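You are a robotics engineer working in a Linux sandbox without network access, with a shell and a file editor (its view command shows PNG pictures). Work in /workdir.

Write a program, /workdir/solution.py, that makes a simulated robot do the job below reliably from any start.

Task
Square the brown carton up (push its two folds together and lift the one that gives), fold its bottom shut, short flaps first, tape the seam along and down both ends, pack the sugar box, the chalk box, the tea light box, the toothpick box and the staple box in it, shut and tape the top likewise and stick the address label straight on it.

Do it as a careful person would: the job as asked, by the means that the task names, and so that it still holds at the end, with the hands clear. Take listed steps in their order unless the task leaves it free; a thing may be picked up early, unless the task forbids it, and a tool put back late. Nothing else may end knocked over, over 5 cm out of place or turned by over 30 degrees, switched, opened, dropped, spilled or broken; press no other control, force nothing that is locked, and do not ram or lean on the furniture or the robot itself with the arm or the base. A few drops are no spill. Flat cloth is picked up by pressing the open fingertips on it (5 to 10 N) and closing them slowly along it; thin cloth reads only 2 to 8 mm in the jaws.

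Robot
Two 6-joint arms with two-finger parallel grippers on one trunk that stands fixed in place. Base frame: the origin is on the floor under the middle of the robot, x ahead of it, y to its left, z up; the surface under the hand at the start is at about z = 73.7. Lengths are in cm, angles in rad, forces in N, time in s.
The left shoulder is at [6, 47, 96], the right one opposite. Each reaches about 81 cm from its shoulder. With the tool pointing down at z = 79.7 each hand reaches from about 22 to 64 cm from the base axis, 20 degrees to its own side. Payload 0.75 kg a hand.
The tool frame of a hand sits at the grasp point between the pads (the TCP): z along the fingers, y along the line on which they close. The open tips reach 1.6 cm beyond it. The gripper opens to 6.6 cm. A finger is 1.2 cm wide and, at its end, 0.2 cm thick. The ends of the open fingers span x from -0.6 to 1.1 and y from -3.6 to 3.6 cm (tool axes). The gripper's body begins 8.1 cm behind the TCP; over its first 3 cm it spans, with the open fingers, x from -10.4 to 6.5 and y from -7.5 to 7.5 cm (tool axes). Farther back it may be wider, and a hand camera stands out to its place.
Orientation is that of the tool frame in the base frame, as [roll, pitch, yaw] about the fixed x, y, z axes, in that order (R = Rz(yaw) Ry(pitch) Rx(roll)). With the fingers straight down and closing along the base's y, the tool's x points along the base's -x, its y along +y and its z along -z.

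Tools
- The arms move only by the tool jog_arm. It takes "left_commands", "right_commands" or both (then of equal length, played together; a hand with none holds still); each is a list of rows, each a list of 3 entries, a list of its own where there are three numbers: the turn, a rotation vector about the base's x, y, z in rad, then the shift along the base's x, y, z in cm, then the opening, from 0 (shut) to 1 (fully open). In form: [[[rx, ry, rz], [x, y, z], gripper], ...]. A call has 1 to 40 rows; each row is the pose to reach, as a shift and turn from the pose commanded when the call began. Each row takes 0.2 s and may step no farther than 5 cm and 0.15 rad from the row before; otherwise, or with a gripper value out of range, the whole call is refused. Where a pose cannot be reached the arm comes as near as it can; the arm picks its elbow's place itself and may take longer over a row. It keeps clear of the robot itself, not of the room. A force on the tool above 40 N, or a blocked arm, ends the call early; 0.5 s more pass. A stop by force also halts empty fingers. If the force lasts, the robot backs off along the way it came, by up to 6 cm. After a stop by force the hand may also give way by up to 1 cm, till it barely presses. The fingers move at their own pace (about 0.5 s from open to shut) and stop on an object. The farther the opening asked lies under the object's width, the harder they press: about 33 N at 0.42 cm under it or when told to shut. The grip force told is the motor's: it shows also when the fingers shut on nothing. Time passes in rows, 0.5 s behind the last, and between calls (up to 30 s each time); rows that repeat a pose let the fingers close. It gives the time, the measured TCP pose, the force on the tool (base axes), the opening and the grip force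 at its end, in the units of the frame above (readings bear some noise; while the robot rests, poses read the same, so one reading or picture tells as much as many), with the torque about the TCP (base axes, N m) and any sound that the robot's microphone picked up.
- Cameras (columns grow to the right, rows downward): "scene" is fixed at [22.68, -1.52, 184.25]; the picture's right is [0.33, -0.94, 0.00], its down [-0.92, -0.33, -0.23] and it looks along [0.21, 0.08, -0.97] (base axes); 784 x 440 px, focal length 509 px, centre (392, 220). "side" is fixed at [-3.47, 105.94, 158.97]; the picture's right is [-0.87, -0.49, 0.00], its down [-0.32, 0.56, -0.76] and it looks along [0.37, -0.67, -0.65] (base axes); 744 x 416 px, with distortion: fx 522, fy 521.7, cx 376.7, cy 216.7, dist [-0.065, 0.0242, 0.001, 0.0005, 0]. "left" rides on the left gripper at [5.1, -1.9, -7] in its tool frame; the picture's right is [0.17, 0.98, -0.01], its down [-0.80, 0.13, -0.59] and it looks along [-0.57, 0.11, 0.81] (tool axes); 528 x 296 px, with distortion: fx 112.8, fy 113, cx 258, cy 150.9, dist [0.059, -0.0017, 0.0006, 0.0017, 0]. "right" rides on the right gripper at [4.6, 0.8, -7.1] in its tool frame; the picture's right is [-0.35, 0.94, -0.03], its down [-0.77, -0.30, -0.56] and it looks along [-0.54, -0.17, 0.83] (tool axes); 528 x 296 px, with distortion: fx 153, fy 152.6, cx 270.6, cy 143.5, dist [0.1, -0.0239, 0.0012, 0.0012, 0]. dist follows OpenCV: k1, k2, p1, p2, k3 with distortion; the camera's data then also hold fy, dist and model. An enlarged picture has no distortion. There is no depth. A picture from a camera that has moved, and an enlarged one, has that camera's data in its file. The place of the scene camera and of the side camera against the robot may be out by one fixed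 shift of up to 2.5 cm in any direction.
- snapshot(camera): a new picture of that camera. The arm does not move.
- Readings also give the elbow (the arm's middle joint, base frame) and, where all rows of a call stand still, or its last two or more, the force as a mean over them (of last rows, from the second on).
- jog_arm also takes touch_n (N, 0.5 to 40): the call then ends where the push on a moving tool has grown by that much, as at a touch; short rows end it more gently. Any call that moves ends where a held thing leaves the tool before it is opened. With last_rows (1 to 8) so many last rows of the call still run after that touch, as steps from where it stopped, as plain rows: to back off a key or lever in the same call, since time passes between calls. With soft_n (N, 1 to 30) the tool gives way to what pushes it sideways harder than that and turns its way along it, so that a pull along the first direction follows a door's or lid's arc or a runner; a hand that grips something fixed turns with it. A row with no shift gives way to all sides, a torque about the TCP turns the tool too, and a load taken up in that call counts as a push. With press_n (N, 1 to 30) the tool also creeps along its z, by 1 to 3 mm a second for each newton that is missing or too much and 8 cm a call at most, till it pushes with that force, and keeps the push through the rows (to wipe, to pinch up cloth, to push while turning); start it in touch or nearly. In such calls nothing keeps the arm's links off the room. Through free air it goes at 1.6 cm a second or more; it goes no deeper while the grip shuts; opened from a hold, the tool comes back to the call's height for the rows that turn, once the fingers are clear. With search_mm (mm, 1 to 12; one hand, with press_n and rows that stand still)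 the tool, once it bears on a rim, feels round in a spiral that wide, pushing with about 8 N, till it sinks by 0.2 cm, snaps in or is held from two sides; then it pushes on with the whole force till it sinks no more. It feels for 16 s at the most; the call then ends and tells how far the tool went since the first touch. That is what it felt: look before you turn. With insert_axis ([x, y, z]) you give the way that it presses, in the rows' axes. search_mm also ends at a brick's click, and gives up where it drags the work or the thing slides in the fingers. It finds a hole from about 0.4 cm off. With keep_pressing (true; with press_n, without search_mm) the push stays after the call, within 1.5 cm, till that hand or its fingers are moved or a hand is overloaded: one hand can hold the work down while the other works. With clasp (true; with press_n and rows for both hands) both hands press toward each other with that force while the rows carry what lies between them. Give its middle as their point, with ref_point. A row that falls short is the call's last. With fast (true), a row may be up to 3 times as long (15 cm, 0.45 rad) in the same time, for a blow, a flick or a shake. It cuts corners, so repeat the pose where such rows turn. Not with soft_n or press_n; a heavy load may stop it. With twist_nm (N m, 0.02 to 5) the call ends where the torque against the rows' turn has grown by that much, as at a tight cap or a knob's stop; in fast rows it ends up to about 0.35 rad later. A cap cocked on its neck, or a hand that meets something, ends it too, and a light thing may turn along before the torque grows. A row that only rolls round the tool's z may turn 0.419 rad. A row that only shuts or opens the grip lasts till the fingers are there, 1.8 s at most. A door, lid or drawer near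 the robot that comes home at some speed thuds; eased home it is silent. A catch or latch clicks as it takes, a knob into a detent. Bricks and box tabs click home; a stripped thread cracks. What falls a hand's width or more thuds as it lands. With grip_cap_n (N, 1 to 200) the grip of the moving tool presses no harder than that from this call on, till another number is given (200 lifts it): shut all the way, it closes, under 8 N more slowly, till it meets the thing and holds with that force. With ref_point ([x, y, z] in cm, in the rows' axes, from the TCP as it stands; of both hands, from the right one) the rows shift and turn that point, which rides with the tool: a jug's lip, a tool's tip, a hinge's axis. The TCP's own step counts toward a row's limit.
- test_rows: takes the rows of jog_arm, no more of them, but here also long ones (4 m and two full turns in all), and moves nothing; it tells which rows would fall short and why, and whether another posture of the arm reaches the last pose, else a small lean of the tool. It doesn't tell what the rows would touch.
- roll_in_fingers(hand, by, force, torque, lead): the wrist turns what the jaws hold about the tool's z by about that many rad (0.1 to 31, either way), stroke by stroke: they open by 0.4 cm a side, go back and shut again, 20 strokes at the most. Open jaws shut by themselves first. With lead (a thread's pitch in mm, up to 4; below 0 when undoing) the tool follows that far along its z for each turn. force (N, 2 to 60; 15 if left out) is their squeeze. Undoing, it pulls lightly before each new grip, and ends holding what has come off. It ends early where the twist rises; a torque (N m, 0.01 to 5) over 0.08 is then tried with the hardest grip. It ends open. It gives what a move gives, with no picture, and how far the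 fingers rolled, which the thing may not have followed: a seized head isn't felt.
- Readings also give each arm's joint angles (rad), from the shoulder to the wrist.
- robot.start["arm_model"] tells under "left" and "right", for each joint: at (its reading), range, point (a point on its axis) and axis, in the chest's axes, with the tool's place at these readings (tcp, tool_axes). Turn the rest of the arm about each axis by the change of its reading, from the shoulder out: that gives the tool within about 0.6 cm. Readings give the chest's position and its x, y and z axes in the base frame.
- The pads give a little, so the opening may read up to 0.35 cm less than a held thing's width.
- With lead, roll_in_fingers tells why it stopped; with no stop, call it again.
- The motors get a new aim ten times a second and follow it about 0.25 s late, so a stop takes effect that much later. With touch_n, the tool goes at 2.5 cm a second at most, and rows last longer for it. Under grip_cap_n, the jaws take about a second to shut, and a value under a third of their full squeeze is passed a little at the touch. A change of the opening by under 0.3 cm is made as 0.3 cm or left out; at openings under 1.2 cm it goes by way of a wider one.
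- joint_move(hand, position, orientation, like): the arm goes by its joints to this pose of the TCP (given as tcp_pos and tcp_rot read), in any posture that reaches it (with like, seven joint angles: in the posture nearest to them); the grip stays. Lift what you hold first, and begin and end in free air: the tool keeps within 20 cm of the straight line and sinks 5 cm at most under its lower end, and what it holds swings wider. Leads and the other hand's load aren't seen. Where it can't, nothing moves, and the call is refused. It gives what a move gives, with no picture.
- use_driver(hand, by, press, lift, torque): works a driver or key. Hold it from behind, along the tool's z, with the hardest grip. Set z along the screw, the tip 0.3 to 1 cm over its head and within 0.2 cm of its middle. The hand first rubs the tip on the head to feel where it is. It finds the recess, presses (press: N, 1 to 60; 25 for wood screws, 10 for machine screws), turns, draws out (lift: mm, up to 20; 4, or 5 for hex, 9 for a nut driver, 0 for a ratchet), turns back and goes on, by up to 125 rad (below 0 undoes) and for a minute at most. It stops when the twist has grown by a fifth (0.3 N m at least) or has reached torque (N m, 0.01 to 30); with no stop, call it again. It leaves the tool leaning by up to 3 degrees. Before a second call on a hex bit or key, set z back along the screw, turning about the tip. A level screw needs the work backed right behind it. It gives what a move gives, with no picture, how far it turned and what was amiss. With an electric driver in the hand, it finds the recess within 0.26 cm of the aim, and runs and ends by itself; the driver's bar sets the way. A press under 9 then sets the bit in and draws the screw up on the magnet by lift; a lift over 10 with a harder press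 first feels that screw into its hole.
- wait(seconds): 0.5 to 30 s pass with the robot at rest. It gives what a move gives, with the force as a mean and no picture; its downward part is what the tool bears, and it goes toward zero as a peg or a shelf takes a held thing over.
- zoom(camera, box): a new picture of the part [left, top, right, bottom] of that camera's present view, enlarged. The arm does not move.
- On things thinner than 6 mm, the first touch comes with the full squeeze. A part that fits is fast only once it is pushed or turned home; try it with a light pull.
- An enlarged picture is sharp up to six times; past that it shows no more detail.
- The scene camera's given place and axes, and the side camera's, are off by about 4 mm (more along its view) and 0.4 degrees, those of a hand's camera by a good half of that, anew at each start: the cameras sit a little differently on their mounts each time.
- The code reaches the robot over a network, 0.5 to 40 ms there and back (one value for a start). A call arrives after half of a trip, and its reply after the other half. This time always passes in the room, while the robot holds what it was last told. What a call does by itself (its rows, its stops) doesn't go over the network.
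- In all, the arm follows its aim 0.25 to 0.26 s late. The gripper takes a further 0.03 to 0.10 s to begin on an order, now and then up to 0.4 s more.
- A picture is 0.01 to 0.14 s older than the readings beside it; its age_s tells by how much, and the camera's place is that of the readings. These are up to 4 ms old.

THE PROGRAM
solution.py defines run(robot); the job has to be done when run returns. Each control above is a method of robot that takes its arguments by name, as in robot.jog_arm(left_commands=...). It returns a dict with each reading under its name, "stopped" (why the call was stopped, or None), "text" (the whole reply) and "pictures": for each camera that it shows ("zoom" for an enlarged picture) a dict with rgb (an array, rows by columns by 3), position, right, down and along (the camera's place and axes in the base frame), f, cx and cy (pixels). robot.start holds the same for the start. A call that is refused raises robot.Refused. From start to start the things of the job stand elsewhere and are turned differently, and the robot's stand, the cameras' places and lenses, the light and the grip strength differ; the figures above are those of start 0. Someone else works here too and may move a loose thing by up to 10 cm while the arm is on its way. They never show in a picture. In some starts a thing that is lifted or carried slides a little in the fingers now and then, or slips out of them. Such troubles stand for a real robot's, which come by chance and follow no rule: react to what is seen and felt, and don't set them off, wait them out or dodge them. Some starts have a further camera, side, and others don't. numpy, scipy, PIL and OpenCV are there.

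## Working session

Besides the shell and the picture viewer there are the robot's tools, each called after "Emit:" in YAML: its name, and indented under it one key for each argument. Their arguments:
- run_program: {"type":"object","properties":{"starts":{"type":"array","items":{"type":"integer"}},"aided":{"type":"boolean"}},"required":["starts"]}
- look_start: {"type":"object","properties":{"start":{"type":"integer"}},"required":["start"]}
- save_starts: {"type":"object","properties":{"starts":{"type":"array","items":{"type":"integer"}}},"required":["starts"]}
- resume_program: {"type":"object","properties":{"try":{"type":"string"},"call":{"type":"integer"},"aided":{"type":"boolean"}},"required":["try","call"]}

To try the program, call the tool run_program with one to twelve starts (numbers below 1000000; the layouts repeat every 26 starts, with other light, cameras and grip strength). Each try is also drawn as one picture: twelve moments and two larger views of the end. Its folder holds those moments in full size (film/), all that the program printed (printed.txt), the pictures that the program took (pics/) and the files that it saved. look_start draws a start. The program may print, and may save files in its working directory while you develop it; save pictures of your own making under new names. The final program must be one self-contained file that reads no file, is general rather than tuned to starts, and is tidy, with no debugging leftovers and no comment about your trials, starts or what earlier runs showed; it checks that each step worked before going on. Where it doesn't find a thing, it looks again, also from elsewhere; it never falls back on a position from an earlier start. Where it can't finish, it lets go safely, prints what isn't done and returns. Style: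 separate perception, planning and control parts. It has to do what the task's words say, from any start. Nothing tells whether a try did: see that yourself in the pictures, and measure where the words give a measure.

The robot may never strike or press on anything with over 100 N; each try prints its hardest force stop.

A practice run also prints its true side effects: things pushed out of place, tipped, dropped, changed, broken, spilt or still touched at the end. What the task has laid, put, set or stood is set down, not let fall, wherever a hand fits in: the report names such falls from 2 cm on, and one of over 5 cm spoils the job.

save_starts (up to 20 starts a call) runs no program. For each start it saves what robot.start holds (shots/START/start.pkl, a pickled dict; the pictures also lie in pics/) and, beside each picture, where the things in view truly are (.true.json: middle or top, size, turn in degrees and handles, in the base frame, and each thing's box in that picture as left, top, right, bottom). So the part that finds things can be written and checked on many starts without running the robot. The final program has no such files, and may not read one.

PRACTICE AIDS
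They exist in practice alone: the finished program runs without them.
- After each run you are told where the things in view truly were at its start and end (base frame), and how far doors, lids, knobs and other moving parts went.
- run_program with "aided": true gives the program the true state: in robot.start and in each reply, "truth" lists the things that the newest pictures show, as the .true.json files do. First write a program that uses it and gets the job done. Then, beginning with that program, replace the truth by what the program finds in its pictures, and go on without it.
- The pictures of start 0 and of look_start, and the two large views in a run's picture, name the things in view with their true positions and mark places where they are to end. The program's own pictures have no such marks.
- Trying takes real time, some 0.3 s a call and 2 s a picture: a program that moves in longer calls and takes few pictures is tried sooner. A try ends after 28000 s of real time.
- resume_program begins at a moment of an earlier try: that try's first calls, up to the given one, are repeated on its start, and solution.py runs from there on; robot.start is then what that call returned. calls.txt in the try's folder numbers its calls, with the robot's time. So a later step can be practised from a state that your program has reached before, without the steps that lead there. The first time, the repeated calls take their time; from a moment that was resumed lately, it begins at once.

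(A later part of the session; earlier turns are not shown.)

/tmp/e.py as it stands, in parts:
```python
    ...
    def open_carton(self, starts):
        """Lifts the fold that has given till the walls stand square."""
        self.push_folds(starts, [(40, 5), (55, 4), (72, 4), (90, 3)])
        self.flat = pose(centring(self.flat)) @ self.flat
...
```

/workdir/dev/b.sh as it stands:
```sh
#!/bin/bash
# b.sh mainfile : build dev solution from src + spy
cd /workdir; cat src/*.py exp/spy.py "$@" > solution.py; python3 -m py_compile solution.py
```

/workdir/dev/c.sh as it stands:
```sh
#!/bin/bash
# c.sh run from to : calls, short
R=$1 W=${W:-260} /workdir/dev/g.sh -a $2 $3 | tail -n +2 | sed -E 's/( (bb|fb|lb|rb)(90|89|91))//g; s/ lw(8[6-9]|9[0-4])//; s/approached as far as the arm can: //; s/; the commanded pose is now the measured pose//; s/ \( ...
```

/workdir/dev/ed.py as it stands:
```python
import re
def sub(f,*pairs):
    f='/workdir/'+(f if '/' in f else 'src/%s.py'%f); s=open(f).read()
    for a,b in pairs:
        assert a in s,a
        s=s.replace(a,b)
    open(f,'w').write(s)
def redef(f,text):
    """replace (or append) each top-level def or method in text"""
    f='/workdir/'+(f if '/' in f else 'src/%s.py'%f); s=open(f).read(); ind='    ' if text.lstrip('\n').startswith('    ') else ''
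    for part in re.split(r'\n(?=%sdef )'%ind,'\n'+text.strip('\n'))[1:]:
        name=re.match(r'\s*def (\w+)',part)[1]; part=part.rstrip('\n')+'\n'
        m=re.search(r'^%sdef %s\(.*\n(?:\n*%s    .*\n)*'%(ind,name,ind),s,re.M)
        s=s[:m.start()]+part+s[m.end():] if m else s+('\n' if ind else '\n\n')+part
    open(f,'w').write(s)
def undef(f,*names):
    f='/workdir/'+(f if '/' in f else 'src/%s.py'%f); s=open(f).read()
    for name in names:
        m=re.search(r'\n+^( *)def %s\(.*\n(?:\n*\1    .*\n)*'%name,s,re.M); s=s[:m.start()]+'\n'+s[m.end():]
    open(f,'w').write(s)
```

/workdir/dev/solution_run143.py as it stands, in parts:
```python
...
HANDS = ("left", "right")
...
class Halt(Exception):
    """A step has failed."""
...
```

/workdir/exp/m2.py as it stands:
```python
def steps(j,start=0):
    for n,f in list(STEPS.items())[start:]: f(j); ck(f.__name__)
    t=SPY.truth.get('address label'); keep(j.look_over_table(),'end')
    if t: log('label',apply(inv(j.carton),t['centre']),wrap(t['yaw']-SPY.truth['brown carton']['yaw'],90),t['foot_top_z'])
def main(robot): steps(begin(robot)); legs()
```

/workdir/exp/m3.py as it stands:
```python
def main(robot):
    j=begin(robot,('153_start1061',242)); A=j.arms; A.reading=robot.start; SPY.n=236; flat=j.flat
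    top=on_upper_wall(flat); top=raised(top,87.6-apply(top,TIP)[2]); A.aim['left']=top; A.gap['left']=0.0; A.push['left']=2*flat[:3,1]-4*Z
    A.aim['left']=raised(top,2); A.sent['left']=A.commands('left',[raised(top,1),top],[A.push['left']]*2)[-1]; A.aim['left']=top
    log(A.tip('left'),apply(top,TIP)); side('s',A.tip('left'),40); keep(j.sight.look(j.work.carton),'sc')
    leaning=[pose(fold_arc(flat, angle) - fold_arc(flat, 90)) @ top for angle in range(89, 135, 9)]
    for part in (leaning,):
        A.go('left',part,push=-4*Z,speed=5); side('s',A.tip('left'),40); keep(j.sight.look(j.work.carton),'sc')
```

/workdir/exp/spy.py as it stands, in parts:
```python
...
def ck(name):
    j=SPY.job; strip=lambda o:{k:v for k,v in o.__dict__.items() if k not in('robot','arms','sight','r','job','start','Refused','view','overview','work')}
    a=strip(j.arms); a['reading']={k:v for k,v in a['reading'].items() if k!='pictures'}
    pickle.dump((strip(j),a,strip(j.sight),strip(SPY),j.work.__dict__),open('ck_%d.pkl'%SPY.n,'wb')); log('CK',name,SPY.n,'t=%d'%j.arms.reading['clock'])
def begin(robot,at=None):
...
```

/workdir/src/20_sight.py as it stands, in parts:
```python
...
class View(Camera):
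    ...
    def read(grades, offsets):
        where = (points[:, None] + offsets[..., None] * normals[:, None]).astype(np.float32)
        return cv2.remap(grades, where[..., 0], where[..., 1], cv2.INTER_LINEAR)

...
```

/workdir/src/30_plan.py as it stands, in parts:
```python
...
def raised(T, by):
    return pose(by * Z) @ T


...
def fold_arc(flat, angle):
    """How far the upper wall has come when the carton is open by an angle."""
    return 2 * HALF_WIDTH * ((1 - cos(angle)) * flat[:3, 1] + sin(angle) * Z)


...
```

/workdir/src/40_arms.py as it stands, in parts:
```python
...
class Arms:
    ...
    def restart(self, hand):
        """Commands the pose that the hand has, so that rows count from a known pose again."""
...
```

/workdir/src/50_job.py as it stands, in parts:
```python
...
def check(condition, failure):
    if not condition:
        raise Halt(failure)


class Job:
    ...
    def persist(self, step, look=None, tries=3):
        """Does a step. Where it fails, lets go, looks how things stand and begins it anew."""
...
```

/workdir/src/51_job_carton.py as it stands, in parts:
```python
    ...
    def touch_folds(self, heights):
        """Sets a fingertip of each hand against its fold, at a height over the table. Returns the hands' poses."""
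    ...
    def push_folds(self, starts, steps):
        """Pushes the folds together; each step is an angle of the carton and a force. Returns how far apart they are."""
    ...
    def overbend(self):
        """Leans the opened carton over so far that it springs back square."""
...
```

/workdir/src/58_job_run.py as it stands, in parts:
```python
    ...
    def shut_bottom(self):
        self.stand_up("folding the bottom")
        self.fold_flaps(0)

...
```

```bash
cd /workdir && python3 - <<'P'
exec(open('dev/ed.py').read())
redef('51_job_carton','''
    def start_opening(self, heights, ajar):
        """Pushes the folds of the carton, which is ajar by an angle, together till one gives. Returns the poses that began it.

        The heights are those over the table at which the folds of a flat carton are touched.
        """
        rise = fold_arc(self.flat, ajar)[2]
        starts = self.touch_folds({"left": heights[0], "right": heights[1] + rise})
        starts["right"] = raised(starts["right"], -rise)
        width = self.push_folds(starts, [(ajar + 2, 5)])
        check(width > 35.3 - 0.04 * ajar, "a fingertip went over its fold")
        narrower = width - self.push_folds(starts, [(ajar + 5, 20), (ajar + 12, 18), (ajar + 22, 14), (ajar + 30, 6)])
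        if not 0.5 < narrower < 2.4 + 0.12 * ajar:
            self.push_folds(starts, [(ajar + 5, 4)])
            raise Halt("the fold did not give")
        return starts
''')
redef('58_job_run','''
    def square_up(self):
        def attempt(angles):
            self.open_carton(self.persist(lambda: self.start_opening(next(heights), next(angles)), self.survey, 5))
            self.overbend()

        heights = cycle(((0.24, 0.8), (0.38, 0.9), (0.3, 0.68)))
        ajar = chain([(0,)], cycle([(5, 5, 2.5, 0)]))  # once opened and pressed flat again, the carton springs up a little
        self.persist(lambda: attempt(cycle(next(ajar))), self.flatten)
''')
open('exp/m3.py','w').write('''def main(robot):
    j=begin(robot,('153_start1061',242)); j.arms.reading=robot.start; [j.arms.restart(h) for h in HANDS]; SPY.n=246
    real=j.start_opening; st=[0]
    def fake(*a):
        if st[0]<5: st[0]+=1; raise Halt('x')
        return real(*a)
    sv=j.survey; j.start_opening=fake
    j.survey=lambda: sv() if st[0]>=5 else None
    j.square_up(); ck('sq'); j.shut_bottom(); ck('sb')
''')
P
grep -n "def begin" -A22 exp/spy.py; dev/b.sh exp/m2.py exp/m3.py; dev/c.sh 153_start1061 238 246
```

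```text
68:def begin(robot,at=None):
69-    global SPY
70-    SPY=Spy(robot)
71-    if at is None:
72-        SPY.cams={k:{a:b for a,b in v.items() if a!='rgb'} for k,v in robot.start['pictures'].items()}; SPY.t0=dict(SPY.truth); SPY.job=Job(SPY); return SPY.job
73-    j,a,s=Job.__new__(Job),Arms.__new__(Arms),Sight.__new__(Sight)
74-    j.work=Workplace()
75-    for o,d in zip((j,a,s,SPY,j.work),pickle.load(open(glob.glob('/workdir/runs/%s*/ck_%d.pkl'%at)[0],'rb'))): o.__dict__.update(d)
76-    j.robot=a.robot=s.robot=SPY; s.arms=a; j.overview=None; j.__dict__.setdefault('failed_slides',0); s.__dict__.setdefault('hand_greys',both(lambda _:[])); j.arms,j.sight,SPY.job=a,s,j; return j
77-def run(robot):
78-    try: main(robot)
79-    except Exception: log('FAIL',[(f.name,f.lineno) for f in traceback.extract_tb(sys.exc_info()[2])][2:9],traceback.format_exc().strip().split("\n")[-1])
80-def handpic(h,name,box=None):
81-    im=SPY.zoom(camera=h,box=box or SPY.job.sight.frames[h])['pictures']['zoom']['rgb']; Image.fromarray((255*(im/255)**.7).astype('u1')).save('v%04d_%s.png'%(SPY.n,name))
82-def true_gun():
83-    t=SPY.fresh.get('red tape gun'); j=SPY.job
84-    if t is None or 'handles' not in t: return None
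85-    R0=(j.arms.pose('right')@inv(j.gun_hold))[:3,:3]
86-    def res(x):
87-        R=Rotation.from_rotvec(x[:3]).as_matrix()@R0; p=x[3:]; h=np.hypot(R[0,0],R[1,0])
88-        return np.r_[p-t['handles'][0],p+R@[9.35,1.75,0]-t['centre'],wrap(heading(R[:,0])-t['yaw'])*0.1*h*(h>0.4),0.1*(np.degrees(np.arccos(R[2,2]))-t['tilt']),0.7*(np.abs(R[2])@[30.7,12.5,5.8]-np.diff(t['foot_top_z'])),x[:3]*0.05]
89-    x=optimize.least_squares(res,np.r_[0,0,0,t['handles'][0]]).x
90-    return pose(x[3:],Rotation.from_rotvec(x[:3]).as_matrix()@R0)
#238 l [38.8 75.5 105.2] e [28.8 -.5 -.8] F [5 5 2] o .0 r [9.8 -75.6 105.7] e [-.2 .4 -.3] F [0 -1 -2] o 6.6 | C[48.3 -12.4 73.3] -100 0
#239 l [10.1 75.9 106] e [.1 -.1 0] F [0 2 2] o .0 r [9.8 -75.6 105.7] e [-.2 .4 -.3] F [0 0 -3] o 6.6 | C[48.3 -12.4 73.3] -100 0
 fit#240 [2.2 -10.2] 12 [-2] | 
 fit#242 [2.1 -9.7] 12 [-6] | 
CK square_up 242 t=491
#243 l [46.4 4.2 97.7] e [10.7 12.4 6.9] F [-1 3 0] o 6.0 r [32.2 -29.1 90.8] e [-.1 .2 -.1] F [0 0 2] o 6.0 | lw44
#244 l [35.4 -8.3 91] e [-.3 -.1 .2] F [-2 8 0] o 6.0 r [32.2 -29.1 90.8] e [-.1 .2 -.1] F [1 1 2] o 6.0 | lw44
#245 l [40.4 -8.8 84.2] e [0 .1 .1] F [-3 9 1] o 6.0 r [36.7 -30.2 84.1] e [-.3 -.1 0] F [-2 -3 2] o 6.0 | lw40
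#246 l [40.3 -9 84.2] e [0 -.1 .1] F [-3 7 2] o .0 r [36.8 -30.1 84.1] e [-.1 0 0] F [-2 -2 1] o .0 | lw39
Trying again: a flap was missed.
```

Emit:
resume_program:
  try: "153_start1061"
  call: 244
  aided: true

```text
start 1061: the program ran to its end; ended at 678 s after 80 calls; force stops 0; side effects: none; picture: runs/159_start1061/film.png
truly, at the start (base frame, cm): sugar box middle [49.1, 11.1, 74.9], turned 82.0 degrees; brown carton inside top [45.0, -10.9, 81.0], turned -111.0 degrees; chalk box middle [58.6, 3.4, 74.2], turned -129.0 degrees; tea light box middle [44.2, 25.7, 74.8], turned 10.0 degrees; toothpick box middle [32.6, -6.5, 74.8], turned 31.0 degrees; staple box middle [53.4, 20.5, 74.4], turned -2.0 degrees; address label middle [36.5, -62.9, 80.6], turned -123.0 degrees; brown carton back bottom flap middle [35.4, -23.3, 74.2], turned to 0.0 degrees (shut 90.0, open 0.0); brown carton right bottom flap middle [34.7, -26.2, 73.6], turned to -0.0 degrees (shut 90.0, open 0.0); brown carton front bottom flap middle [40.8, -9.3, 73.3], turned to 0.0 degrees (shut 90.0, open 0.0); brown carton left bottom flap middle [42.3, -6.6, 73.9], turned to 0.0 degrees (shut 90.0, open 0.0); brown carton back wall middle [43.7, -26.5, 74.2], turned to 178.0 degrees (shut 90.0, open 0.0); brown carton right wall middle [42.6, -29.3, 73.6], turned to 2.0 degrees (shut 90.0, open 0.0); brown carton left wall middle [50.2, -9.7, 73.9], turned to 2.0 degrees (shut 90.0, open 0.0); brown carton back top flap middle [51.9, -29.7, 74.2], turned to 0.0 degrees (shut 90.0, open 0.0); brown carton front top flap middle [57.4, -15.7, 73.3], turned to 0.0 degrees (shut 90.0, open 0.0)
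truly, at the end (base frame, cm): brown carton middle [49.0, -15.4, 73.3], turned -97.0 degrees; sugar box middle [53.6, 32.5, 74.9], turned 133.0 degrees; chalk box middle [47.7, 42.8, 74.2], turned 174.0 degrees; tea light box middle [44.2, 25.7, 74.8], turned 10.0 degrees; toothpick box middle [37.7, 34.9, 74.8], turned -112.0 degrees; staple box middle [53.4, 20.5, 74.4], turned -2.0 degrees; address label middle [36.5, -62.9, 80.6], turned -123.0 degrees; label feeder middle [38.7, -64.3, 76.9], turned -123.0 degrees
truly, parts that move: brown carton back bottom flap turns from 90 (shut) to 0 (open) degrees: 0 at the start, 0 to 0 on the way, 0 at the end; brown carton right bottom flap turns from 90 (shut) to 0 (open) degrees: -0 at the start, -0 to -0 on the way, -0 at the end; brown carton front bottom flap turns from 90 (shut) to 0 (open) degrees: 0 at the start, 0 to 0 on the way, 0 at the end; brown carton left bottom flap turns from 90 (shut) to 0 (open) degrees: 0 at the start, 0 to 0 on the way, 0 at the end; brown carton back wall turns from 90 (shut) to 0 (open) degrees: 178 at the start, 45 to 178 on the way, 87.8 at the end; brown carton right wall turns from 90 (shut) to 0 (open) degrees: 2 at the start, 2 to 135 on the way, 92.2 at the end; brown carton left wall turns from 90 (shut) to 0 (open) degrees: 2 at the start, 2 to 135 on the way, 92.2 at the end; brown carton back top flap turns from 90 (shut) to 0 (open) degrees: 0 at the start, 0 to 0 on the way, 0 at the end
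```

```bash
cd /workdir && grep -v '^#' runs/159_start1061/log.txt | cut -c1-200 | tail -30; tail -8 runs/159_start1061/log.txt | cut -c1-200
```

```text
Trying again: x.
Trying again: x.
Trying again: x.
Trying again: x.
Trying again: x.
w 35.9
w 34.5
FAIL [('ck', 2794)] AttributeError: Can't get local object 'main.<locals>.fake'
#316 l [ 48.2 -11.7  89.1] e [-0.2 -0.6  1.8] F [-3  3 10] o 0.0 | lw93 C[ 48.2 -12.7  73.3] -97 0
#317 l [ 48.3 -11.8  89.1] e [-0.1 -0.7  1.8] F [-3  0 12] o 0.0 r [ 48.3 -22.5  95.2] e [-0.1  0.1  0.1] F [ 0  0 -3] o 6.6 | lw92 C[ 48.2 -12.7  73.3] -97 0
#318 l [50.3 -1.4 84.6] e [ 0.1 -0.6  1.5] F [ 3 -4  8] o 0.0 | lw135 C[ 49.2 -13.3  74.4] -97 6
#319 | lw135 C[ 49.2 -13.3  74.5] -97 6
#320 l [ 48.1 -11.6  90.6] e [-0.3 -0.2  0.3] F [ 0 -1 -3] o 0.0 | lw92 C[ 49.  -15.4  73.3] -97 0
#321 l [ 38.1  75.7 105. ] e [28.1 -0.3 -1. ] F [5 4 0] o 0.0 r [ 10.1 -75.8 105.9] e [ 0.1  0.2 -0.1] F [ 2 -4  2] o 6.6 |  C[ 49.  -15.4  73.3] -97 0
#322 l [  9.9  75.9 105.9] e [-0.1 -0.1 -0.1] F [1 1 2] o 0.0 r [ 10.1 -75.8 105.9] e [ 0.1  0.2 -0.1] F [ 1 -4  2] o 6.6 |  C[ 49.  -15.4  73.3] -97 0
FAIL [('ck', 2794)] AttributeError: Can't get local object 'main.<locals>.fake'
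```

```bash
cd /workdir && dev/b.sh exp/m2.py && echo ok
```

```text
ok
```

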